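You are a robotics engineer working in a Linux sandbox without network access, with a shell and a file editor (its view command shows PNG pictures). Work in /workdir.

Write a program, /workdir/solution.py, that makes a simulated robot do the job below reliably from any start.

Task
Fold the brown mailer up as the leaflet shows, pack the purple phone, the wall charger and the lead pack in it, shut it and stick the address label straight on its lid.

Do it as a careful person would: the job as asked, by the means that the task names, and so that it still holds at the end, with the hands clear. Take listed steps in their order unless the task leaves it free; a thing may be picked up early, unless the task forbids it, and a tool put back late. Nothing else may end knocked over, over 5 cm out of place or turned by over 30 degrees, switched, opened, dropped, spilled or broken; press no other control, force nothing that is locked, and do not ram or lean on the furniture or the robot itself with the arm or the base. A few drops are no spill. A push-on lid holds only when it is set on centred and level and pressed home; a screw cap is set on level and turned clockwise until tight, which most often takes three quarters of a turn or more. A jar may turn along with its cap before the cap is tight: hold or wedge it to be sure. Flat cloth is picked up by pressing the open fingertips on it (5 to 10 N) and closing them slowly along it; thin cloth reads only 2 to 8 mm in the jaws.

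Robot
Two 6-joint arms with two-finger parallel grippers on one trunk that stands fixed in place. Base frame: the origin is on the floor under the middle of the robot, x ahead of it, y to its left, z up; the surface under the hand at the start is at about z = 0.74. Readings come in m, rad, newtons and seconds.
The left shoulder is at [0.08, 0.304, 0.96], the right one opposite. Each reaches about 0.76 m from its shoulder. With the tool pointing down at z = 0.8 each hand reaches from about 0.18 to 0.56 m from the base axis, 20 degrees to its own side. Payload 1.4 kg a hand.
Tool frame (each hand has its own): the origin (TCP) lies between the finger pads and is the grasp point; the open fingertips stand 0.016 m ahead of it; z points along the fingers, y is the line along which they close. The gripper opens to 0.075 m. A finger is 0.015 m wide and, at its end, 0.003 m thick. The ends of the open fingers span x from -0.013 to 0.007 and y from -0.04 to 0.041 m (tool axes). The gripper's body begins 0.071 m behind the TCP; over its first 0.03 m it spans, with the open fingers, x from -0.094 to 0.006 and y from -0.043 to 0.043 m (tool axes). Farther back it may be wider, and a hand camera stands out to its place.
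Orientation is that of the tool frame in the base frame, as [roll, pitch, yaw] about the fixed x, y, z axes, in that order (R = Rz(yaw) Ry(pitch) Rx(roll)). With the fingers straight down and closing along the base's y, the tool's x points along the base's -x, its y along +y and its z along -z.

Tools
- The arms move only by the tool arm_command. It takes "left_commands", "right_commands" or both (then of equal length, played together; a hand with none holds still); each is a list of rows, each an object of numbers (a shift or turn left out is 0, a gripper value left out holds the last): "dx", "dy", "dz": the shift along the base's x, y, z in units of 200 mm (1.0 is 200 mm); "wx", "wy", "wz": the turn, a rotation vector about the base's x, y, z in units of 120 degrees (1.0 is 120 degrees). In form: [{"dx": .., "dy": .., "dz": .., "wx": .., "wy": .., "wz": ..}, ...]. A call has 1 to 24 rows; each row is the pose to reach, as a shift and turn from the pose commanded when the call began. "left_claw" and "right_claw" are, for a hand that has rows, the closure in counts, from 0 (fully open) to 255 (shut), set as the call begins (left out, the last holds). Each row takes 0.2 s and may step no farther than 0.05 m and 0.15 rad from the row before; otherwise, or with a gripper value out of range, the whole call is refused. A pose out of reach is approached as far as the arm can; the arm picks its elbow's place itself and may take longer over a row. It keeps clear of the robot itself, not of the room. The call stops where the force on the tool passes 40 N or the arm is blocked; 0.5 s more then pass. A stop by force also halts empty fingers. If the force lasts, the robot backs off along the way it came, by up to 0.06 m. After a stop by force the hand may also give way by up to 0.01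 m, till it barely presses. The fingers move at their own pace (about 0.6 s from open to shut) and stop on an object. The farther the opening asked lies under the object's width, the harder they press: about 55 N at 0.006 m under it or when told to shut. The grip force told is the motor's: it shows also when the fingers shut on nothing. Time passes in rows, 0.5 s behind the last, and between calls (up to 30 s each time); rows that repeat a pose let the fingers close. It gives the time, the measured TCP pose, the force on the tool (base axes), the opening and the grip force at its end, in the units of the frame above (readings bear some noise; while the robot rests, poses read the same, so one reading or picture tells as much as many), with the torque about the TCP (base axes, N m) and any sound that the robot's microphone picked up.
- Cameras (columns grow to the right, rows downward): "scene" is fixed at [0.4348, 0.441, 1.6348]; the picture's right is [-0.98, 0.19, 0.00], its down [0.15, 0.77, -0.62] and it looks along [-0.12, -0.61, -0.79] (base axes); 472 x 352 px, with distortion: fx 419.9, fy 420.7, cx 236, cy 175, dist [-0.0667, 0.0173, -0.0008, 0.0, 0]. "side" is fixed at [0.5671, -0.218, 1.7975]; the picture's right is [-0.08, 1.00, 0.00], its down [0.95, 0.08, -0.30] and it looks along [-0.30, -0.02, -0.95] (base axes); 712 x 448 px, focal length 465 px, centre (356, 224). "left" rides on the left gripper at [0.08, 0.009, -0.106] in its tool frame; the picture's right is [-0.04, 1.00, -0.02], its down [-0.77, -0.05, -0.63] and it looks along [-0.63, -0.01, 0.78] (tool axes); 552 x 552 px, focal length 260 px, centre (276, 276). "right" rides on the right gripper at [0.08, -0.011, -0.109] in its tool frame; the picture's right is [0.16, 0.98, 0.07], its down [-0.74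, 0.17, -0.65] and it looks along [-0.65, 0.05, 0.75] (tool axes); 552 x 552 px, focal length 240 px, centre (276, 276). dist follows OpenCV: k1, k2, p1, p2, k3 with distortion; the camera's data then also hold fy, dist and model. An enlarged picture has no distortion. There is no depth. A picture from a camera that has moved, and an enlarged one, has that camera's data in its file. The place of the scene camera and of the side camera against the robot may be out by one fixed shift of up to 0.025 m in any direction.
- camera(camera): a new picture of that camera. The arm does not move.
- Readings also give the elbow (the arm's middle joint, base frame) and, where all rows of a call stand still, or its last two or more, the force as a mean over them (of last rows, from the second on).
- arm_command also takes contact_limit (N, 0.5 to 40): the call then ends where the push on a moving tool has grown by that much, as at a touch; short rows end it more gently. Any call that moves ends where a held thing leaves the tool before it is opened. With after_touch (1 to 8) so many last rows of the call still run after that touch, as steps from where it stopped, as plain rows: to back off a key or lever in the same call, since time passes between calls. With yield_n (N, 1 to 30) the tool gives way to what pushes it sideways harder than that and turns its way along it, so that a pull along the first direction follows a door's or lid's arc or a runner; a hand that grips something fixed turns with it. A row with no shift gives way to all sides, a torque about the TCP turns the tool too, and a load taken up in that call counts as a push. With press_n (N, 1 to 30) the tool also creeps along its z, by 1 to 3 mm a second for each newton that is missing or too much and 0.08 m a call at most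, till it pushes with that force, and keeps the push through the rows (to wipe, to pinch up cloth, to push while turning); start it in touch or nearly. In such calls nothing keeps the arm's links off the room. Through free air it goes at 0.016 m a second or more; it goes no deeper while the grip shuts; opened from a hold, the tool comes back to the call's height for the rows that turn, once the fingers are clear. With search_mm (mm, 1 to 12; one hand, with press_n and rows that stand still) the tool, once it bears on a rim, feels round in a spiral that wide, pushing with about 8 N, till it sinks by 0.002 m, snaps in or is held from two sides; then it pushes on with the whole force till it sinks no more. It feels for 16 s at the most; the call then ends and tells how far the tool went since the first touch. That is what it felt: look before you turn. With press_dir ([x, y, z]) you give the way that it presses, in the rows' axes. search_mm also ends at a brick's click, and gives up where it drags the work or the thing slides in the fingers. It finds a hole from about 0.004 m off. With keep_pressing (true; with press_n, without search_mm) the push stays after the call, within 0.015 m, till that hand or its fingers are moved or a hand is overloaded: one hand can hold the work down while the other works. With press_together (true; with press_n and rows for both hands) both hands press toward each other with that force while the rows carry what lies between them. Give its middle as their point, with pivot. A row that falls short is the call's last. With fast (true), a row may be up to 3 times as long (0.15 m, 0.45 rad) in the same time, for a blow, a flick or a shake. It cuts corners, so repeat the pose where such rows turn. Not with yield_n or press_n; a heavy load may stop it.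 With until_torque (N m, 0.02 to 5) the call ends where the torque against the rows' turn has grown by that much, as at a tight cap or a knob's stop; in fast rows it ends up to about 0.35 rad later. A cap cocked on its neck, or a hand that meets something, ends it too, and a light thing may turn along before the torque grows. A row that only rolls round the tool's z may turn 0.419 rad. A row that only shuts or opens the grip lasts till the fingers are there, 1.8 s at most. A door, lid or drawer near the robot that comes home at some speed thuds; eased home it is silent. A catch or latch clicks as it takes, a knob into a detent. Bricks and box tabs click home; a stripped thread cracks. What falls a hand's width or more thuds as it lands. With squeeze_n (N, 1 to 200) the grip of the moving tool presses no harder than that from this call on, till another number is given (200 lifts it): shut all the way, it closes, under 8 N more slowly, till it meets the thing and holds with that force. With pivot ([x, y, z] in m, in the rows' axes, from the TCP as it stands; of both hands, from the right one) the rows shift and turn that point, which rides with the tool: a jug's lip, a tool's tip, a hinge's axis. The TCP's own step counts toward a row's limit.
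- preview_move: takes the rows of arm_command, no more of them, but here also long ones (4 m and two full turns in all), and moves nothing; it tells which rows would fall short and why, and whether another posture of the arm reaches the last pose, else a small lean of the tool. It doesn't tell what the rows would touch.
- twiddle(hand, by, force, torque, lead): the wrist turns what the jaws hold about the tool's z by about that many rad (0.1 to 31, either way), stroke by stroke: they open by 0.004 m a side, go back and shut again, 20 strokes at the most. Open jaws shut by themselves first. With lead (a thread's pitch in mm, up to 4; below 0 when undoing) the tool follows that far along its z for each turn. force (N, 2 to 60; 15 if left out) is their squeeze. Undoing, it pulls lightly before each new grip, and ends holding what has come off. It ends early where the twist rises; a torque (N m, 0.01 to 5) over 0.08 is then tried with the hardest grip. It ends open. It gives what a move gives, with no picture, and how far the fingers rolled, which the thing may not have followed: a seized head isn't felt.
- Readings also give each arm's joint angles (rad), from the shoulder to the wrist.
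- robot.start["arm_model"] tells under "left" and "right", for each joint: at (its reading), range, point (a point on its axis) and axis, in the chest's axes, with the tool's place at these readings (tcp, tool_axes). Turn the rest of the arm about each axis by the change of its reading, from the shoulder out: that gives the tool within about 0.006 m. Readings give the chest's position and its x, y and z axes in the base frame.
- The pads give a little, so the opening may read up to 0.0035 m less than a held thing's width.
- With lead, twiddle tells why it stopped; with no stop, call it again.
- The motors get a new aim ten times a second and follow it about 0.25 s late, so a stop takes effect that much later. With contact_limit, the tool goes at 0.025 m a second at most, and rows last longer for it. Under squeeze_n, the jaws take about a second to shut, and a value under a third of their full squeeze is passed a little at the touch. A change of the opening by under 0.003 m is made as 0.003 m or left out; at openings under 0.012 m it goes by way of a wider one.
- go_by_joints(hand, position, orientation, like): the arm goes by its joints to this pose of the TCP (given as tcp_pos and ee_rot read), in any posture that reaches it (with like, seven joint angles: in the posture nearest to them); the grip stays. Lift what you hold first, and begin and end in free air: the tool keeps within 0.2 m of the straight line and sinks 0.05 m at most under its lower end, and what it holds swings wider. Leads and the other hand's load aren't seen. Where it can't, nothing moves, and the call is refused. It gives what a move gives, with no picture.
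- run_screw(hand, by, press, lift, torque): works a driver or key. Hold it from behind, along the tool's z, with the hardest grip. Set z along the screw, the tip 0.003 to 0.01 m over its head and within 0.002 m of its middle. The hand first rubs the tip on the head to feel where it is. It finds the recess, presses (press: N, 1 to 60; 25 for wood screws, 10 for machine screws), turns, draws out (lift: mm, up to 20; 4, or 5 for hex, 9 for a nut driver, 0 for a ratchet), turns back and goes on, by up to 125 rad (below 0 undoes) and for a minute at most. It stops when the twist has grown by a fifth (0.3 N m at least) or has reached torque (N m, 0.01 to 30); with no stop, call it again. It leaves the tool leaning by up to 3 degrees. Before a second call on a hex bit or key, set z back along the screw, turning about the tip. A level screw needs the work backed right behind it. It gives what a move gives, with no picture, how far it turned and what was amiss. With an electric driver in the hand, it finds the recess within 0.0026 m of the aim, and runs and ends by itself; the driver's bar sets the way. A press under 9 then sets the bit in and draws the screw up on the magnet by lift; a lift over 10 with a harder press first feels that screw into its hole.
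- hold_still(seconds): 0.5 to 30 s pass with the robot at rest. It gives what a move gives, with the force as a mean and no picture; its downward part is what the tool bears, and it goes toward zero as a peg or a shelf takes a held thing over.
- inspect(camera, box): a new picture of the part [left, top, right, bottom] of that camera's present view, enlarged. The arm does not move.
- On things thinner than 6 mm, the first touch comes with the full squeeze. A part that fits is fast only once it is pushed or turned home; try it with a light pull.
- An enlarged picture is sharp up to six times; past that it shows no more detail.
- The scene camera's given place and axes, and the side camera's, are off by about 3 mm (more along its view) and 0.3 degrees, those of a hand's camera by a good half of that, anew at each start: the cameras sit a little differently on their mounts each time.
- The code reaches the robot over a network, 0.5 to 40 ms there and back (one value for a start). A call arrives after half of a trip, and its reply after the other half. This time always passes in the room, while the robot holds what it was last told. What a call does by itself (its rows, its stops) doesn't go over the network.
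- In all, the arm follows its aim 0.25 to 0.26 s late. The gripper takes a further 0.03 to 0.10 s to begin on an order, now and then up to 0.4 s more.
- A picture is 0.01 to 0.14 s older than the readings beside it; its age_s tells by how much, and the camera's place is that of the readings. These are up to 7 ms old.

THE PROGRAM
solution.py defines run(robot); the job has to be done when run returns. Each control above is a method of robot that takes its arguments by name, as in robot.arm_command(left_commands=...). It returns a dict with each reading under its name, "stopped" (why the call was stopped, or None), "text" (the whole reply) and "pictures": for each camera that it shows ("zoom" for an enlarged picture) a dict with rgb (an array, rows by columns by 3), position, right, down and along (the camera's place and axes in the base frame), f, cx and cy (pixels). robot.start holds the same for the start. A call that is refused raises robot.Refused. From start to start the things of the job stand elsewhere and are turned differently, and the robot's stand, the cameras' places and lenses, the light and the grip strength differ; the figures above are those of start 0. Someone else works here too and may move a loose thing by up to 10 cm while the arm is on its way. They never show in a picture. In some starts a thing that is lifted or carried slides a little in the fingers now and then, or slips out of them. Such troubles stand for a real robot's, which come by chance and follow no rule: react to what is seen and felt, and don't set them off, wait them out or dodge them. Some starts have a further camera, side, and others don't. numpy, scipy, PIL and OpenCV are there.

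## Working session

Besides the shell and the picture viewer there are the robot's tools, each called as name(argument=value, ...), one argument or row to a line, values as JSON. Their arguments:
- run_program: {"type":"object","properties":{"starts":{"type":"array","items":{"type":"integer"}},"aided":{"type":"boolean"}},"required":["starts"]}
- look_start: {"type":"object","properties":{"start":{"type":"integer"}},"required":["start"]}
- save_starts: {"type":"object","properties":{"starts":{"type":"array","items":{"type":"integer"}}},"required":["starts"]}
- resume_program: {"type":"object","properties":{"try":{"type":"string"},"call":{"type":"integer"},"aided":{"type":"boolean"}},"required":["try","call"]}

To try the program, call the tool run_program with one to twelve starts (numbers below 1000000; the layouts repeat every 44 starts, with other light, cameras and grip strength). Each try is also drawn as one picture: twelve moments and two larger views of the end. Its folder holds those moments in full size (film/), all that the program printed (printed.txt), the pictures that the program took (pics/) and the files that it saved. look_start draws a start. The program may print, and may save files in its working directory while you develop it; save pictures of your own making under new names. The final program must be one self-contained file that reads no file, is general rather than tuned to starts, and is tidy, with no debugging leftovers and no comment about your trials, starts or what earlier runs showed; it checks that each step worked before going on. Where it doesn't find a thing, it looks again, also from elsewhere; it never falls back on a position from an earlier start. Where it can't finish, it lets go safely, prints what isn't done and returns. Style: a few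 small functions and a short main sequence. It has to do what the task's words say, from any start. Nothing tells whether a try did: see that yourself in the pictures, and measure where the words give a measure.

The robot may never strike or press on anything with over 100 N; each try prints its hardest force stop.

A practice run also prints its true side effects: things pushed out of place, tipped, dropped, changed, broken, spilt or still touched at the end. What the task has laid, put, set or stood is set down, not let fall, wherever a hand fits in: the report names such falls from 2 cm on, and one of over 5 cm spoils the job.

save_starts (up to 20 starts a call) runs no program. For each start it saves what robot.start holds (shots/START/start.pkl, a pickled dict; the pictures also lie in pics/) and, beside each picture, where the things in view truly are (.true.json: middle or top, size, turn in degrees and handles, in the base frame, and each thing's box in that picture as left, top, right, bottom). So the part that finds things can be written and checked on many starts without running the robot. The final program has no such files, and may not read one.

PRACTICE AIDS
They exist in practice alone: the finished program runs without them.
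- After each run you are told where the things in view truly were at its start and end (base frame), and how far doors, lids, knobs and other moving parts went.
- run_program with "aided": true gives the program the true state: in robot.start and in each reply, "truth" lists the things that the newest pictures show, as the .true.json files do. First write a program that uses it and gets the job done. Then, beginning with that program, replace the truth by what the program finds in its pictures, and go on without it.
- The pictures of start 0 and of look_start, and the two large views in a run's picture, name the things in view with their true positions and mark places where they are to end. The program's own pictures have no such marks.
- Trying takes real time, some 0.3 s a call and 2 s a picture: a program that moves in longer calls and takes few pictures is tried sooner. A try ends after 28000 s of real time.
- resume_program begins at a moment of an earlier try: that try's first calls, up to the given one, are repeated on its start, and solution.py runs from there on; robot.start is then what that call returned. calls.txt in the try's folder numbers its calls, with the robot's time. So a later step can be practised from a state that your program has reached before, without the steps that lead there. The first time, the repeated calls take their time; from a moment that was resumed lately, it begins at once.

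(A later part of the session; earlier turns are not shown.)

```bash
cd /workdir && cat src/7_poses.py src/8_planning.py src/91_walls.py
```

```text
# ---------------------------------------------------------------- the hands' poses, in the mailer's axes

def mirror(pose, side):
    return np.diag([side, 1, 1, 1]) @ pose @ np.diag([1, side, 1, 1])


def pinch(x, y, toward, camera=-90):
    """A hand that lies in the flat blank's plane, with the card between its fingers."""
    return hand((x, y, MID), toward + camera, 90, toward)


def back(distance):
    return shift(z=-distance)


def turned_like(other, pose):
    return frame(other[:3, :3], pose[:3, 3])


def edge_grip(height, tilt=0):
    """One fingertip on the front crease, the other on the table before the front wall's edge."""
    return turn(-X_AXIS, tilt, (0, -50, 0)) @ hand((50, -85.5, height + 3), 0, 40, 0)


def edge_push(angle, gap, short=0):
    """Open fingers, with the outer one's pad against the edge of the slanting front wall."""
    return hand((50, gap / 2 - short - 56 - 62 * cos(angle), max(62 * sin(angle) - 22, 6)), 0, 40, 0)


def front_twist(angle, height=45):
    return fold("front", angle) @ pinch(50, -56 - height, -50, 90)


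def front_hold(side, angle=87):
    return mirror(fold("front", angle) @ pinch(58, -100, -41, 90), side)


def tipped(angle):
    """Tips the blank over its right rear edge."""
    return turn((-83, 163, 0), angle, (219, 40, 0))


def ear_hold(side, wall, ear=0, slant=30):
    return mirror(fold("back_ear", wall, ear) @ pinch(122, 98, slant) @ back(-9), side)


def ear_sweep(side, end):
    """Shut fingers that push an ear round nearly onto its wall, passing under the lid's wing, and leave upward."""
    if end > 0:
        stops = [(0, 36, 43, -25, 18), (30, 11, 43, -38, 16), (60, 6, 40, -50, 16), (85, 5, 36, -60, 19),
                 (110, 4, 32, -70, 22), (130, 3, 32, -78, 22), (152, 2, 33, -85, 21)]
    else:
        stops = [(angle, off, 20, 0, 28) for angle, off in ((0, 20), (30, 8), (60, 6), (85, 5), (110, 4), (130, 4), (148, 3))]

    def beside(angle, off, lean, toward, height, radius=42):
        x, y = radius * cos(angle) + off * sin(angle), off * cos(angle) - radius * sin(angle)
        return mirror(hand((88.4 + x, end * (58 + y), height), -158, lean, toward), side)
    there = [beside(*stops[0][:4], 45, 80)] + [beside(*stop) for stop in stops]
    return there, [beside(*stop[:4], 28) for stop in stops[-2:1:-1]] + [beside(*stops[2][:4], 85, 50)]


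def roller(side, point, lean, gap=0, slant=37):
    """A hand that closes across the side wall, with its inner finger at a point."""
    return mirror(shift(*point) @ turn(Y_AXIS, lean) @ hand((0, 0, 0), -90, slant, -90) @ shift(y=-gap / 2), side)


def under_flap(side, outer, top, off, lean, gap=0):
    return roller(side, apply(fold("inner", outer, top, top), (197, -5, -off)), lean, gap)


def lid_push(angle):
    return hand(apply(fold("lid", 86, angle), (55, 215, 6)), -140, 35, -60)


def wing_hold(side, lid, wing):
    return mirror(fold("wing", 88, lid, wing) @ pinch(118, 184, 22), side)


def wing_fork(side, lid, x, out, swivel, gap):
    """Open fingers from the side: one on the wing, this far out from the lid, the other behind it."""
    return mirror(fold("lid", 88, lid) @ shift(x, 192, out) @ turn(Y_AXIS, swivel) @ pinch(0, 0, 22) @ shift(y=-gap / 2), side)


def tuck_hold(lid, tuck):
    return fold("tuck", 89, lid, tuck) @ pinch(35, 262, 50)


def tuck_fork(lid, tuck, out=0):
    """Fingers 42 mm apart that cradle the corner between lid and tuck flap."""
    depth = 30 * sin(tuck)
    swivel = np.degrees(np.arccos((depth + 1) / 42))
    corner = fold("lid", 89, lid) @ shift(0, 229 + 30 * cos(tuck) + out, depth)
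    return corner @ turn(X_AXIS, -swivel) @ pinch(0, 0, 22 + lid / 6) @ shift(y=-21)


def backstop(y, x=-5, height=45):
    return hand((x, y, height), 180, 50, 172)


def dab(side, x, y, height):
    return hand((x, y, height), -120, 15, -25) if side > 0 else hand((x, y, height), 200, 35, 165)


def grasp(lean):
    """In a thing's own axes: the hand that takes it across its width."""
    return hand((0, 0, -3.5), 0, lean, 0)


def in_box(side, height):
    return shift(0, 6, height) @ turn(UP, 90 - 90 * side)


def label_hold(swing, camera, elevation, y=0, z=0):
    """In the label's axes: the hand that pinches its near end, moved ahead and up."""
    return shift(y=-30) @ turn(UP, swing) @ hand((0, y, z), camera, 90 - elevation, -90)


# ---------------------------------------------------------------- where to work

AMPLE = 15


def shape(**angles):
    return Mailer(np.eye(4), np.array([angles.get(panel, 0.0) for panel, _ in PARTS])).points()[::4]


def stages():
    """For each stage of the work, the mailer's shape and the hardest poses: side, pose, gap and force downward."""
    def side_wall(side):
        poses = [ear_sweep(side, end)[0][i] for end in (1, -1) for i in (0, 3, -1)]
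        poses += [roller(side, (x, -5, z), 55) for x, z in ((250, 80), (240, 25), (195, 14))]
        return [(side, pose, 0, 0) for pose in poses] + rolling(side) + [
            (side, under_flap(side, 68, 6, 2, 28, 66), 66, 0), (-side, front_hold(-side), 0, 12),
            (-side, front_hold(-side) @ back(50), 40, 0)]

    def rolling(side):
        return [(side, under_flap(side, 90, 52, 0, 0, 66), 66, 2), (side, roller(side, (86, 0, 23), -5, 0, 41), 30, 3),
                (side, roller(side, (88, -10, 65), 0), 0, 11)]

    flat, walled = shape(), shape(front=90, back=88, lid=-38)
    erect = shape(front=90, back=90, lid=-30, front_ear=90, back_ear=90, outer=90, top=90, inner=90)
    wings = [(side, pose, 50, 0) for side in (1, -1) for pose in (
        wing_hold(side, -20, 22) @ back(50), wing_hold(side, -20, 89), wing_fork(side, -17, 145, 22, -76, 56),
        wing_fork(side, -14, 80, 36, -70, 56), wing_fork(side, -12, 52, 18, -5, 17))]
    return {
        "front lift": (flat, [(1, edge_grip(-1, -4), 75, 16), (1, edge_grip(-1, 43), 60, 16), (-1, dab(-1, -55, 0, 3), 0, 9)]),
        "front crease": (flat, [(1, front_twist(145), 7, 9), (1, front_twist(92), 0, 7)]),
        "back lift": (flat, [(-1, tipped(13) @ ear_hold(-1, 0, 20, -8) @ back(far), 60, 0) for far in (0, 60)]
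                      + [(-1, ear_hold(-1, 90), 0, 4), (1, front_hold(1) @ back(50), 30, 0)]),
        "back crease": (walled, [(-1, ear_hold(-1, wall, ear), 0, 8) for wall, ear in ((153, -30), (110, -5))]),
        "handing over": (walled, [(-1, ear_hold(-1, 86, -12) @ back(far), 30, 0) for far in (0, 45)]
                         + [(1, front_hold(1) @ back(55), 40, 0)]),
        "left side": (walled, side_wall(-1)),
        "left roll": (walled, rolling(-1) + [(1, ear_hold(1, 72, 0, 34) @ back(30), 45, 0), (1, ear_hold(1, 95, 0, 34), 0, 5),
                                             (1, front_hold(1) @ back(50), 30, 0), (-1, front_hold(-1) @ back(55), 40, 0)]),
        "right side": (walled, side_wall(1) + [(1, lid_push(-38), 0, 0)]),
        "packing": (erect, [(side, pose, 50, 0) for side in (1, -1) for pose in (
            in_box(side, 10) @ grasp(0), in_box(side, 90) @ grasp(0), front_hold(side), wing_hold(side, -20, 22))]),
        "lid": (erect, wings + [(1, tuck_hold(-20, 28), 50, 0), (1, tuck_hold(-30, 105), 0, 3), (1, tuck_hold(25, 50), 0, 3),
                                (1, tuck_fork(10, 64) @ back(35), 42, 0), (1, tuck_fork(69, 114), 42, 0), (-1, backstop(80), 0, 0), (-1, dab(-1, 30, 25, 63), 0, 5),
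                                (1, LABEL_PLACE @ label_hold(0, 0, 30, -30, 16), 12, 0)])}


def margins(bench, spot, points, poses):
    """What each of the hands' poses has to spare with the mailer at a spot, and what the mailer itself has."""
    yield from (bench.ease(bench.arm(side), spot @ pose, *rest) for side, pose, *rest in poses)
    yield bench.inside_mat(apply(spot, [(x, points[:, 1].min(), 0) for x in (0, 60)])).min()
    yield bench.fixtures.query(apply(spot, points))[0].min() - 8


def choose_spot(bench, near, stage):
    """The mailer's pose, near a given one, at which the hands' poses are easiest."""
    spots = grid(range(280, 450, 10), range(-160, 170, 20), range(-130, -45, 5)).reshape(-1, 3)
    costs = norm((spots - (*near[:2, 3], yaw(near))) * (1, 1, 3), axis=1) / 20
    best = (-np.inf, None)
    for cost, (x, y, angle) in zip(np.sort(costs), spots[costs.argsort()]):
        spot, least = shift(x, y, bench.table) @ turn(UP, angle), AMPLE
        if AMPLE - cost <= best[0]:
            break
        if all((least := min(least, margin)) - cost > best[0] for margin in margins(bench, spot, *stage)):
            best = least - cost, spot
    return best[1]


def plan_spots(bench):
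    """The arms' reach is short, so the mailer is moved a little from stage to stage."""
    spot = middle = shift(385, 0, bench.table) @ turn(UP, -90)
    for name, stage in stages().items():
        spot = bench.spots[name] = choose_spot(bench, between(spot, middle, 0.5), stage)


def work_area(bench):
    """Low points that the mailer and the hands pass through before it is packed."""
    points = []
    for name, (outline, poses) in list(stages().items())[:-1]:
        points.append(apply(bench.spots[name], outline))
        for side, pose, gap, _ in poses:
            centres, radii = bench.arm(side).balls(bench.arm(side).solve(bench.spots[name] @ pose)[0], gap)
            points.append(centres - np.outer(radii, UP))
    return np.array([point for point in np.vstack(points) if point[2] < bench.table + 30])


# ---------------------------------------------------------------- front and back wall

def lift_front_edge(bench, tilt):
    """Wedges the front wall between the fingertips, crease to edge, and rolls it up off the table."""
    arm = bench.right
    bench.stand_by(bench.left)
    bench.approach({arm: edge_grip(40)}, 75)
    start = bench.box.angle("front")
    bench.work({arm: [edge_grip(8, tilt)]})
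    bench.work({arm: [edge_grip(2, tilt), (edge_grip(0, tilt), down(15))]}, speed=20)
    first, last = (64, 60.7) if start < 4 else [58 * cos(start)] * 2
    bench.grip(first, arm)
    bench.work({arm: [(edge_grip(-1, tilt + 3), down(15))]}, speed=25, settle=0)
    bench.work({arm: [(edge_grip(-1, a), down(15)) for a in (9, 20, 30, 43)]}, speed=40, settle=14, gap=last)
    bench.grip(75, arm)
    bench.work({arm: [(edge_grip(-1, 30), down(8)), (edge_grip(-1, 15), down(8)), edge_grip(2), edge_grip(40)]})
    bench.measure(front=start + 15)


def crease_front_wall(bench):
    """Pushes the lifted wall upright while the left hand pins the base, then folds it far over, for it springs back."""
    left, arm = bench.arms
    bench.approach({arm: edge_grip(65), left: dab(-1, -55, 0, 50)}, 70)
    start = bench.box.angle("front")
    bench.grip(1, left)
    bench.work({left: [dab(-1, -55, 0, 10), (dab(-1, -55, 0, 3), down(9))]}, speed=50)
    bench.work({arm: [shift(z=40) @ edge_push(start, 70, 12), edge_push(start, 70, 12)]})
    bench.work({arm: [(edge_push(angle, 70), 2 * Y_AXIS) for angle in np.linspace(start, 85, 6)]}, speed=30)
    for gap in (50, 30, 14, 0):
        bench.work({arm: [shift(z=4) @ edge_push(88, gap)]}, settle=0, gap=gap)
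    bench.work({left: [dab(-1, -55, 0, 10), dab(-1, -75, 0, 70)]})
    bench.stand_by(left)
    bench.measure(front=90)
    require(bench.box.angle("front") > 60, "the front wall did not come up")
    bench.box.pose = bench.spots["front crease"]
    bench.work({arm: [(front_twist(a), down(7)) for a in (105, 125, 145)]})
    flattened = shift(z=-3) @ turned_like(front_twist(145), front_twist(163))
    bench.work({arm: [(flattened, down(9))]}, settle=2, gap=7)
    bench.move({arm: [(arm.goal, arm.force * UP)]}, settle=16)
    bench.work({arm: [(front_twist(145), down(6))]})
    bench.grip(0, arm)
    bench.work({arm: [(front_twist(125), down(4)), (front_twist(110), down(4)), front_twist(90)]})
    bench.release(arm)
    bench.measure(front=86)


def raise_front_wall(bench):
    for tilt in (-1.2, -1.2, -2, -0.6, -1.6, -0.2, -2.7, -1.2, -1.2):
        if bench.box.angle("front") < 28:
            bring_blank(bench)
            lift_front_edge(bench, tilt)
    require(bench.box.angle("front") > 20, "the front wall could not be lifted")
    if bench.box.angle("front") < 70:
        crease_front_wall(bench)
    require(bench.box.angle("front") >= 70, "the front wall does not stand")


def steer(bench, spot, *arms):
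    """Slides the mailer to a spot with the hands that hold it."""
    for _ in range(2):
        if apart(bench.box.pose, bench.spots[spot]) > 12:
            motion = bench.spots[spot] @ inv(bench.box.pose)
            bench.move({arm: [shift(z=3) @ arm.goal, shift(z=3) @ motion @ arm.goal, (motion @ arm.goal, down(1.2))]
                        for arm in arms}, 50, settle=2)
            bench.box.pose = bench.spots[spot]
            bench.measure()


def hold(bench, side, spot):
    """One hand pinches the front wall, takes the mailer to a spot and keeps it down there."""
    arm = bench.arm(side)
    if bench.holder is not arm:
        if bench.holder:
            bench.release(bench.holder)
        wall = front_hold(side, bench.box.angle("front"))
        bench.approach({arm: wall @ back(55)}, 40)
        bench.work({arm: [wall]})
        bench.grip(0, arm)
        bench.holder = arm
    bench.box.pose = bench.spots[spot]
    bench.work({arm: [front_hold(side)]}, speed=50, settle=2)
    bench.work({arm: [(front_hold(side), down(12))]})
    bench.measure(front=87)


def lift_back_wall(bench):
    """Tips the blank up by its front wall, so that the left hand can take the back wall by its ear."""
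    left, right = bench.arms
    hold(bench, 1, "back lift")
    held = inv(bench.box.pose) @ right.goal
    ear = tipped(13) @ ear_hold(-1, 0, 20, -8)
    bench.go(left, bench.box.pose @ ear @ back(60), 60)
    bench.work({right: [tipped(4) @ held, tipped(13) @ held]})
    bench.work({left: [ear]})
    bench.grip(0, left)
    stops = ((10, 30, 25, 5), (5, 60, 18, 22), (0, 90, 0, 30))
    bench.work({right: [tipped(stop[0]) @ held for stop in stops],
                left: [(tipped(stop[0]) @ ear_hold(-1, *stop[1:]), down(4)) for stop in stops]}, speed=70)
    bench.release(right)
    bench.work({right: [shift(150, -30, 80) @ held]}, speed=150)
    bench.measure(back=(88, 0))
    require(bench.box.angle("back") > 60, "the back wall did not come up")


def take_back_ear(bench, side):
    arm = bench.arm(side)
    ear = ear_hold(side, bench.box.angle("back"), bench.box.angle("back_ear", side), 34)
    bench.approach({arm: ear @ back(50)}, 50)
    bench.work({arm: [ear]})
    bench.grip(0, arm)


def raise_back_wall(bench):
    left = bench.left
    if bench.box.angle("back") >= 72 or bench.box.angle("back_ear", -1) > 45:
        return
    if bench.box.angle("back") < 35:
        lift_back_wall(bench)
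    else:
        take_back_ear(bench, -1)
    bench.box.pose = bench.spots["back crease"]
    bench.work({left: [(ear_hold(-1, *stop), down(8)) for stop in ((110, -5), (135, -18), (153, -30))]}, settle=18)
    bench.work({left: [(ear_hold(-1, 135, -20), down(7)), (ear_hold(-1, 110, -15), down(4)), ear_hold(-1, 86, -12)]})
    bench.measure(-1, back=85, back_ear=-12, wing=-10)
    steer(bench, "handing over", left)
    bench.release(left)
    bench.measure()
    require(bench.box.angle("back") >= 72, "the back wall does not stand")


# ---------------------------------------------------------------- ears and side walls

def fold_ear(bench, side, panel):
    arm = bench.arm(side)
    there, away = ear_sweep(side, 1 if panel == "back_ear" else -1)
    for _ in range(3):
        if bench.box.angle(panel, side) >= 73:
            return
        bench.go(arm, bench.box.pose @ there[0], 1)
        bench.work({arm: there}, settle=18)
        bench.work({arm: away})
        bench.measure(side, **{panel: 85})
    require(bench.box.angle(panel, side) >= 73, f"a {arm.name} ear does not stay in")


def lean_lid_back(bench):
    """Gets the lid's wings out of the side wall's way."""
    if bench.box.angle("back") + bench.box.angle("lid") > 80:
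        bench.go(bench.right, bench.box.pose @ lid_push(30), 1)
        bench.work({bench.right: [lid_push(angle) for angle in (0, -20, -38)]}, settle=8)
        bench.work({bench.right: [lid_push(10)]})
        bench.measure(lid=-17)


def lift_side_flap(bench, side, pivot):
    """Tilts the mailer to get the fingers under its side flap, stands that up and bends its upper half inward."""
    arm, holder = bench.arm(side), bench.holder
    held = inv(bench.box.pose) @ holder.goal
    bench.go(arm, bench.box.pose @ roller(side, (250, -5, 60), 55), 1)
    bench.work({holder: [turn(Y_AXIS, -6.5 * side, (-pivot * side, 0, 0)) @ held]})
    bench.work({arm: [roller(side, (240, -5, 25), 55), roller(side, (195, -5, 14), 55)]})
    bench.work({holder: [(fold("front", -5) @ held, down(12))]})
    bench.work({arm: [under_flap(side, 28, 9, 5, 52), under_flap(side, 50, 7, 5, 35)]})
    bench.work({arm: [under_flap(side, 68, 6, 2, 28, 66), under_flap(side, 88, 8, 2, 25, 66)]}, speed=120, gap=66)
    bench.work({holder: [(fold("front", 4) @ held, down(12))],
                arm: [(under_flap(side, 90, *stop, 66), down(force))
                      for force, stop in enumerate([(14, 2, 22), (28, 1, 15), (38, 0, 8)])]})
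    bench.work({holder: [(fold("front", 1) @ held, down(7))]})
    bench.measure(side, outer=(90, 0), top=(50, 0), inner=(20, 0))


def catch_side_wall(bench, side):
    """Stands up a side wall that has sprung open after it was rolled."""
    def behind(angle, off=0):
        return roller(side, apply(fold("outer", angle), (140, -5, -off)), np.clip(105 - angle, 20, 55), -56)

    arm, start = bench.arm(side), bench.box.angle("outer", side)
    bench.go(arm, bench.box.pose @ shift(z=45) @ behind(start, 14), 56)
    bench.work({arm: [behind(start, 14)]})
    bench.work({arm: [(behind(angle), -2 * side * X_AXIS) for angle in np.linspace(start, 90, 5)]}, speed=40)
    bench.measure(side, outer=(88, start))


def raise_side_wall(bench, side, pivot):
    if bench.box.roll(side) > 75:
        catch_side_wall(bench, side)
    else:
        lift_side_flap(bench, side, pivot)
    require(bench.box.angle("outer", side) > 70, f"the {bench.arm(side).name} side wall did not come up")


def hold_back_wall_upright(bench):
    """If the back wall leans out, its ear is in the left inner wall's way; if it leans in, its corner is."""
    right, twist = bench.right, 93
    steer(bench, "left roll", *bench.arms)
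    bench.release(right)
    take_back_ear(bench, 1)
    for _ in range(4):
        upright = turned_like(ear_hold(1, twist, 0, 34), ear_hold(1, 87, 0, 34))
        bench.work({right: [(upright, down(5))]}, speed=30, settle=3)
        bench.measure(back=87)
        if 84.5 < bench.box.angle("back") < 89:
            break
        twist += np.clip(0.7 * (87 - bench.box.angle("back")), -5, 5)


def roll_in(bench, side):
    """Rolls the inner wall down, and squeezes it against the outer one till its tabs find their slots."""
    arm = bench.arm(side)
    for point, gap, lean, force, slant in (((72, 2, 46), 50, 0, 2, 37), ((73, 4, 30), 50, 0, 2.5, 41),
                                           ((78, 4, 26), 35, -3, 1.5, 41), ((81, 4, 24), 27, -5, 1, 41),
                                           ((86, 0, 23), 17, -5, 0, 41), ((89, 0, 25), 7, -3, 0, 41)):
        bench.work({arm: [(roller(side, point, lean, 0, slant), down(force))]}, speed=30, settle=3, gap=gap)
    bench.release(arm, retreat=0)
    bench.work({arm: [roller(side, (88, 0, 90), 0)]})
    bench.measure(side, outer=(90, 50), top=(90, 50), inner=(90, 55))
    require(bench.box.is_rolled(side), f"the {arm.name} side wall does not stay rolled in")


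def click_in(bench, side):
    """Presses on the rolled wall till its tabs click into the base."""
    arm = bench.arm(side)
    if apart(arm.goal, bench.box.pose @ roller(side, (88, 0, 90), 0)) > 30:
        bench.go(arm, bench.box.pose @ roller(side, (88, 0, 90), 0))
    for y, force in ((0, 8), (15, 11), (-15, 11), (5, 14)):
        if bench.clicks < 2:
            bench.work({arm: [roller(side, (88.4, y, 72), 0)]}, settle=3, gap=1)
            bench.work({arm: [(roller(side, (88.4, y, 65), 0), down(force))]}, speed=20, settle=2)
            bench.work({arm: [roller(side, (88.4, y, 90), 0)]})
    require(bench.clicks, f"the {arm.name} side wall did not click in")
    bench.box.latched.append(side)
    bench.clicks = 0


def fold_left_side(bench):
    if -1 in bench.box.latched:
        return
    hold(bench, 1, "left side")
    if not bench.box.is_rolled(-1):
        fold_ear(bench, -1, "back_ear")
        fold_ear(bench, -1, "front_ear")
        raise_side_wall(bench, -1, 219)
        hold_back_wall_upright(bench)
        roll_in(bench, -1)
    click_in(bench, -1)
    bench.release(bench.right)


def fold_right_side(bench):
    if 1 not in bench.box.latched:
        hold(bench, -1, "right side")
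        lean_lid_back(bench)
        if not bench.box.is_rolled(1):
            fold_ear(bench, 1, "back_ear")
            fold_ear(bench, 1, "front_ear")
            raise_side_wall(bench, 1, 92)
            roll_in(bench, 1)
        click_in(bench, 1)
    bench.stand_by(bench.right)
    hold(bench, -1, "packing")
    bench.release(bench.left)
```

```bash
cd /workdir && cat src/6_bench.py src/90_things.py
```

```text
# ---------------------------------------------------------------- the work place

ASIDE = {"lean": 0, "spread": 400}
STANCES = ({}, {"lean": 28, "spread": 160}, ASIDE)


class Bench(Rig):
    """The robot with what it knows of its work place."""

    def __init__(self, robot):
        super().__init__(robot)
        self.cameras = Cameras(self)
        self.box = self.label = self.mat = self.holder = None
        self.items, self.spots, self.packed, self.labelled = {}, {}, [], False
        self.fixtures = cKDTree(np.vstack([block(shift(400, 0, self.table + 70), 500, 1200, 0),
                                           block(shift(590, 0, self.table + 200), 0, 1200, 300)]))

    def item_points(self, but=None):
        return [block(pose, *ITEMS[name][1:]) for name, pose in self.items.items() if name != but]

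    def standing(self):
        """What stands up from the table."""
        points = self.box.points()
        return np.vstack([self.fixtures.data, points[points[:, 2] > self.table + 20]])

    def obstacles(self):
        return np.vstack([self.fixtures.data, *self.item_points()] + ([self.box.points()] if self.box else []))

    def ease(self, arm, pose, gap=0, newtons=0, things=None):
        """How many mm a pose, pressing down with a force, has to spare: of reach and of room."""
        q, spare = arm.solve(pose)
        if spare < -30:
            return spare
        centres, radii = arm.balls(q, gap)
        aimed = arm.balls(np.clip(q + arm.levers(q) @ down(newtons) / STIFFNESS, arm.low, arm.high), gap, True)[0]
        free = np.minimum((things or self.fixtures).query(centres)[0] - 5, off_body(aimed) - 20)
        return min(spare, (free - radii).min())

    def inside_mat(self, points):
        """How far points lie inside the mat's edge."""
        return (MAT / 2 - np.abs(apply(inv(self.mat), points)[..., :2])).min(-1)

    def go(self, arm, goal, gap=None):
        self.swing(arm, goal, self.obstacles(), gap)

    def work(self, routes, **options):
        """Moves along routes that are given in the mailer's axes."""
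        def placed(stop):
            pose, push = stop if isinstance(stop, tuple) else (stop, NO_PUSH)
            return self.box.pose @ pose, self.box.pose[:3, :3] @ push
        self.move({arm: [placed(stop) for stop in route] for arm, route in routes.items()}, **options)

    def approach(self, goals, gap):
        """Brings hands to poses in the mailer's axes, and follows it if it has moved meanwhile."""
        for _ in range(3):
            before = self.box.pose
            for arm, goal in goals.items():
                self.go(arm, before @ goal, gap)
            self.measure()
            if apart(before, self.box.pose) < 20:
                return
        raise Trouble("the mailer does not stay put")

    def release(self, *arms, gap=30, retreat=50):
        """Lets go and draws back along the fingers, or more steeply where the reach ends."""
        def way_back(arm):
            ends = [shift(z=retreat * rise) @ arm.goal @ back(retreat * (1 - rise)) for rise in (0, 0.4, 0.8)]
            return [next((end for end in ends if arm.solve(end)[1] > -3), arm.goal)]
        self.move({arm: [arm.pose] for arm in arms}, settle=0)
        self.grip(max(gap, *(arm.gap + 14 for arm in arms)), *arms, squeeze_n=200)
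        self.move({arm: way_back(arm) for arm in arms}, settle=0)
        if self.holder in arms:
            self.holder = None

    def stand_by(self, *arms, lean=12, spread=250):
        """Takes arms up and aside, to where their cameras overlook the table."""
        for arm in arms or self.arms:
            goal = hand((290, -spread * arm.side, 995 + 2.5 * lean), 180 + 25 * arm.side, lean, 180)
            if apart(arm.goal, goal) > 5:
                self.go(arm, goal, 20)

    def overview(self, **stance):
        self.stand_by(**stance)
        return self.cameras.views(block(shift(450, -80, self.table), 750, 1100, 0))

    def measure(self, side=0, **expected):
        """Fits the mailer to new pictures.

        expected gives the angles that some hinges should have by now, on one side or both;
        several angles stand for the ways in which a step may have ended.
        """
        box = self.box
        guesses = np.tile(box.angles, (max(map(np.size, expected.values()), default=1), 1))
        for panel, each in product(expected, [side] if side else [1, -1]):
            guesses[:, part(panel, each)] = expected[panel]
        views = self.cameras.views(np.vstack([Mailer(box.pose, guess).points() for guess in guesses]))
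        require(box.track(views, self.table, guesses), "the mailer was lost from sight")


def locate_blank(bench):
    for stance in STANCES:
        score, pose = max((find_blank(view, bench.table) for view in bench.overview(**stance)), key=lambda f: f[0])
        if score > 1.1:
            return pose
    raise Trouble("the flat mailer was not found")


def sight_blank(cameras, name, blank):
    """Where a camera is against the blank, or None; its colours are balanced on the card."""
    view = cameras.look(name, apply(blank, BLANK) if name in cameras.fixed else None)
    seen = fit_blank(view, blank)
    if seen is not None:
        points = apply(seen, BLANK)
        tones = sample(view.tones, view.project(points[view.sees(points)]))
        cameras.tints[name] = cameras.tints[name] + np.median(tones, 0) - CARD_TONES
        return inv(seen) @ view.pose


def calibrate_on_blank(bench):
    """Looks at the flat blank from many sides to learn where the hands and cameras truly are."""
    cameras, blank, sightings = bench.cameras, locate_blank(bench), []
    before = {name: sight_blank(cameras, name, blank) for name in cameras.fixed}
    for arm in bench.arms:
        target = (blank @ BLANK_MIDDLE)[:3, 3]
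        for pose in sighting_poses(bench, arm, cameras.seats[arm.name], target, bench.obstacles()):
            with suppress(Trouble):
                bench.go(arm, pose, 4)
            eye = sight_blank(cameras, arm.name, blank)
            if eye is not None:
                sightings.append((arm, arm.links, eye))
        bench.stand_by(arm)
    blank, misfits = calibrate(cameras, sightings, blank) if sightings else (blank, [])
    good = [arm for (arm, _, _), misfit in zip(sightings, misfits) if misfit < 3]
    require(min(map(good.count, bench.arms)) > 5, "the arms could not be calibrated")
    cameras.trusted = list(cameras.carriers)
    for name in cameras.fixed:
        eye = sight_blank(cameras, name, blank)
        if eye is not None:
            require(before[name] is None or apart(inv(before[name]), inv(eye)) < 12, "the mailer has been moved")
            cameras.fixes[name] = inv(cameras.seats[name]) @ blank @ eye
            cameras.trusted.append(name)
    bench.box, bench.table = Mailer(blank), blank[2, 3]


def map_room(bench):
    """Finds the mat and the label, and notes what must not be touched: the feeder and the leaflet behind the mat."""
    views = bench.overview(lean=0)
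    for stance in STANCES:
        views += bench.overview(**stance)
        mat_score, mat = find_mat(views, bench.table)
        score, label = find_label(views, cells_about(mat @ shift(z=LABEL_HEIGHT), *MAT + 240, 3), range(0, 360, 4))
        if mat_score > 0.3 and score > 1.0:
            feeder = block(label @ shift(0, 41, -LABEL_HEIGHT / 2), 120, 118, LABEL_HEIGHT)
            leaflet = block(mat @ shift(MAT[0] / 2 + 10) @ turn(Y_AXIS, 12) @ shift(z=170), 0, 580, 340)
            bench.mat, bench.label = mat, label
            bench.fixtures = cKDTree(np.vstack([feeder, block(label, 60, 85, 0), leaflet]))
            return
    raise Trouble("the mat and the label were not found")


def spot_item(bench, views, name, about, size, step):
    """Seeks a thing in an area about a pose and notes where it is; returns whether it was there."""
    cells = cells_about(shift(z=bench.table + 8 - about[2, 3]) @ about, *size, step)
    others = np.vstack([bench.fixtures.data, *bench.item_points(but=name)])
    score, pose = find_item(views, name, cells, (bench.inside_mat(cells) > -8) & (distance(cells, others) > 10))
    if score > 0.35:
        bench.items[name] = pose
    return score > 0.35


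def find_items(bench):
    """Finds the things that are still to be packed."""
    views, wanted = [], [name for name in ITEMS if name not in bench.packed]
    for stance in STANCES:
        views += bench.overview(**stance)
        bench.items = {}
        missing = [name for name in wanted if not spot_item(bench, views, name, bench.mat, MAT + 60, 3)]
        if not missing:
            return
    raise Trouble("not found: " + ", ".join(missing))


# ---------------------------------------------------------------- moving the things to pack

HOVER = shift(z=35)
UPRIGHT, ANY_LEAN = (0, 10, 20), (0, -10, 10, -20, 20, 30, 38)


def azimuth(v):
    return np.degrees(np.arctan2(v[1], v[0]))


def reaches(bench, arm, pose, least, things=None):
    return all(bench.ease(arm, rise @ pose, 75, 0, things) > least for rise in (HOVER, np.eye(4)))


def grasps(bench, name, leans):
    """Ways to take a thing: the arm, its lean, and the thing's pose once the fingers have squared it."""
    ways, things = {}, cKDTree(bench.standing())
    for angle, lean, arm in product((0, 180, 18, -18, 162, 198), leans, bench.arms):
        pose = bench.items[name] @ turn(UP, angle)
        if (arm, lean) not in ways and reaches(bench, arm, pose @ grasp(lean), 2, things):
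            ways[arm, lean] = arm, lean, pose
    return list(ways.values())


def has_stayed(bench, name):
    """Looks at a thing from close by; if it is gone from there, seeks it anew."""
    before = bench.items[name]
    views = bench.cameras.views(block(before, 340, 340, 0))
    if not spot_item(bench, views, name, before, (340, 340), 2):
        find_items(bench)
    bench.items[name] = min((bench.items[name] @ turn(UP, a) for a in (0, 180)), key=lambda pose: apart(before, pose))
    return apart(before, bench.items[name], 40) < 8


def carry(bench, name, arm, lean, pose, place, rise=HOVER):
    """Takes a thing and sets it down at a place; returns whether it got there."""
    (colour, length, width, _), angle = ITEMS[name], inv(bench.items[name]) @ pose
    bench.stand_by(bench.arm(-arm.side), **ASIDE)
    bench.go(arm, HOVER @ pose @ grasp(lean), 75)
    if not has_stayed(bench, name):
        return False
    source = bench.items.pop(name) @ angle @ grasp(lean)
    bench.move({arm: [source]})
    for _ in range(4):
        if arm.squeeze < 4:
            bench.grip(0, arm, settle=7, squeeze_n=9)
    arm.load, arm.source = np.insert(block(inv(grasp(lean)), length - 16, width - 16, 0, step=32), 3, 9, 1), source
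    bench.move({arm: [HOVER @ source]}, settle=0)
    if arm.gap > width - 10:
        bench.go(arm, rise @ place @ grasp(lean))
    if arm.gap > width - 10:
        bench.move({arm: [shift(z=6) @ place @ grasp(lean), (place @ grasp(lean), down(2))]})
    arrived, arm.load, arm.source = arm.gap > width - 10, NO_LOAD, None
    bench.grip(arm.gap + 14, arm, squeeze_n=200)
    bench.move({arm: [rise @ arm.goal]}, settle=2)
    bench.items[name], face = place, block(place, length, width, 0, step=4)
    if arrived and from_above([bench.cameras.look(arm.name)], colour, face).mean() > 0.2:
        return True
    find_items(bench)
    return False


def rake(bench, name):
    """Pulls a thing that is too far to take toward an arm, with the fingertips on top of it."""
    def stroke(arm, veer):
        top = bench.items[name][:3, 3] + 10 * UP
        way = rot(rad(veer) * UP) @ unit((arm.points[0] - top) * (1, 1, 0))
        return [shift(*far * way) @ fingertip(arm, top) for far in (8, 100)]

    def merit(way):
        return min(10, *(bench.ease(way[0], pose, 0, 4, things=others) for pose in stroke(*way))) - abs(way[1]) / 10

    others = cKDTree(np.vstack([bench.standing(), *bench.item_points(but=name)]))
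    arm, veer = max(product(bench.arms, (0, 20, -20, 40, -40)), key=merit)
    bench.stand_by(bench.arm(-arm.side), **ASIDE)
    bench.go(arm, HOVER @ stroke(arm, veer)[0], 0)
    if has_stayed(bench, name):
        start, end = stroke(arm, veer)
        bench.move({arm: [shift(z=6) @ start, (start, down(4)), (end, down(4)), end, HOVER @ end]}, speed=40)
        bench.items[name] = shift(*offset(start, end)[:3]) @ bench.items[name]
        has_stayed(bench, name)


def free_places(bench, name, needed):
    """Places on the mat for a thing, the roomiest and nearest first."""
    outline = block(np.eye(4), *ITEMS[name][1:3], 0, step=20)
    spots = cells_about(bench.mat @ shift(z=8), *MAT, 14).reshape(-1, 3)
    taken = cKDTree(np.vstack([needed, bench.fixtures.data, *bench.item_points(but=name)]))
    turns = [turn(UP, yaw(bench.mat) + angle) for angle in range(0, 360, 30)]
    places = np.array([shift(*spot) @ turns for spot in spots[taken.query(spots)[0] > 25]]).reshape(-1, 4, 4)
    points = np.array([apply(place, outline) for place in places])
    room = np.minimum(taken.query(points, distance_upper_bound=30)[0], bench.inside_mat(points) + 18).min(1)
    ways = norm(places[:, :3, 3] - bench.items[name][:3, 3], axis=1)
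    return [places[i] for i in np.argsort(ways / 50 - np.minimum(room, 30)) if room[i] > 12]


def middle_places(bench, name):
    """Places at which a thing can pass from one hand to the other."""
    places = [shift(x, 0, bench.table + 9) @ turn(UP, angle) for x in (370, 310, 430) for angle in (90, -90)]
    return [place for place in places
            if all(distance(block(place, *ITEMS[name][1:]), other).min() > 20 for other in bench.item_points(but=name))]


def in_the_way(bench, name, needed):
    return distance(block(bench.items[name], *ITEMS[name][1:]), needed).min() < 9


def park(bench, name, needed, leans=()):
    """Gets a thing clear of the points that the work needs, and to where it can be taken with one of the leans."""
    for _ in range(8):
        if not in_the_way(bench, name, needed) and (not leans or grasps(bench, name, leans)):
            return
        ways = grasps(bench, name, ANY_LEAN)
        if not ways:
            rake(bench, name)
            continue
        move = next(((arm, lean, pose, place) for place in free_places(bench, name, needed) + middle_places(bench, name)
                     for arm, lean, pose in ways if reaches(bench, arm, place @ grasp(lean), 9)
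                     and (not leans or any(reaches(bench, arm, place @ grasp(later), 10) for later in leans))), None)
        require(move, f"there is no room to put the {name} aside")
        carry(bench, name, *move)
    raise Trouble(f"the {name} could not be put aside")


def pack(bench):
    """Stacks the things in the middle of the mailer."""
    def is_inside(name):
        return (np.abs(apply(inv(bench.box.pose), bench.items[name][:3, 3])[:2]) < (75, 45)).all()

    for name in [name for name in ITEMS if name not in bench.packed]:
        for _ in range(5):
            if not is_inside(name):
                park(bench, name, block(bench.box.pose @ shift(y=30), 300, 290, 0), UPRIGHT)
                bench.measure()
                height = 2 + sum(ITEMS[other][3] for other in bench.packed)
                arm, lean, pose = grasps(bench, name, UPRIGHT)[0]
                carry(bench, name, arm, lean, pose, bench.box.pose @ in_box(arm.side, height + 8), shift(z=90 - height))
        require(is_inside(name), f"the {name} is not packed")
        bench.packed.append(name)
        del bench.items[name]


# ---------------------------------------------------------------- sliding the flat blank

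HANDLES = np.vstack([grid(np.linspace(-190, 190, 7), (-30, 30), [0]).reshape(-1, 3),
                     grid((-60, 60), (-90, 90, 150, 200, 250), [0]).reshape(-1, 3)])


def fingertip(arm, point):
    """Shut fingers on a point, leaning toward the shoulder as far as the reach needs."""
    way = arm.points[0] - point
    return hand(point, azimuth(way) + 90 * arm.side, np.clip((norm(way[:2]) - 380) / 5, 0, 50), azimuth(way))


def slide_route(bench, goal):
    """Poses of the blank on its way to a goal; it is turned where there is room for that."""
    def through(*stops):
        return [between(a, b, t) @ inv(BLANK_MIDDLE) for a, b in zip(stops, stops[1:])
                for t in np.linspace(0, 1, int(apart(a, b) / 35) + 2)[1:]]

    def merit(route):
        points = np.vstack([apply(pose, BLANK[::6]) for pose in route])
        off_stand = norm(points[:, :2], axis=1).min() - 110
        return min(bench.fixtures.query(points, distance_upper_bound=20)[0].min(), off_stand, 20) - len(route) / 2

    start, end = bench.box.pose @ BLANK_MIDDLE, goal @ BLANK_MIDDLE
    places = grid(range(290, 460, 30), range(-180, 181, 40), [bench.table]).reshape(-1, 3)
    detours = [through(start, frame(start[:3, :3], place), frame(end[:3, :3], place), end)
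               for place in places[bench.inside_mat(places) > 110]]
    return [bench.box.pose] + max([through(start, end)] + detours, key=merit)


def slide_along(bench, route):
    """Presses both hands on the blank and takes it as far along a route as they can."""
    def count(arm, track):
        fine = (bench.inside_mat(point) > 10 and bench.ease(arm, fingertip(arm, point), 0, 7) > 5 for point in track)
        return next((i for i, good in enumerate(fine) if not good), len(track))

    tracks = np.stack([apply(pose, HANDLES) for pose in route], 1)
    gaps = tracks[:, None, :, 1] - tracks[:, :, 1]
    counts = np.minimum.outer(*([count(arm, track) for track in tracks] for arm in bench.arms))
    counts = np.minimum(counts, np.cumprod(gaps > 200, 2).sum(2))
    balance = norm((HANDLES[:, None] + HANDLES) / 2 - (0, 50, 0), axis=2) + np.abs(gaps[..., 0] - 270)
    pair = np.unravel_index((counts - balance / 1000).argmax(), counts.shape)
    require(counts[pair] > 1, "the hands cannot slide the blank")
    poses = {arm: [fingertip(arm, point) for point in tracks[i, :counts[pair]]] for arm, i in zip(bench.arms, pair)}
    for arm in bench.arms:
        bench.go(arm, HOVER @ poses[arm][0], 1)
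    bench.measure()
    if apart(bench.box.pose, route[0]) < 15:
        bench.move({arm: [shift(z=6) @ poses[arm][0], (poses[arm][0], down(7))] for arm in poses}, 50)
        bench.move({arm: [(b, down(7) + 2 * unit(offset(a, b)[:3])) for a, b in zip(stops, stops[1:])]
                    for arm, stops in poses.items()}, 50)
        bench.move({arm: [(shift(*offset(arm.pose, arm.goal)[:2]) @ arm.goal, down(7))] for arm in poses}, 40)
        bench.move({arm: [arm.pose, HOVER @ arm.pose] for arm in poses})
        bench.box.pose = route[counts[pair] - 1]
        bench.measure()


def bring_blank(bench):
    """Clears the way, then slides the blank to where its front wall is lifted."""
    goal, later = bench.spots["front lift"], work_area(bench)
    for attempt in range(10):
        route = slide_route(bench, goal)
        needed = np.vstack([later] + [apply(pose, BLANK[::3]) for pose in route])
        for name in sorted(bench.items, key=lambda name: bench.items[name][0, 3]):
            park(bench, name, needed)
        here, there = (min(margins(bench, pose, *stages()["front lift"])) for pose in (bench.box.pose, goal))
        if apart(bench.box.pose, goal) < 45 and here > min(there, 8) - 2 * attempt:
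            return
        slide_along(bench, route)
    raise Trouble("the blank could not be brought in front of the arms")
```

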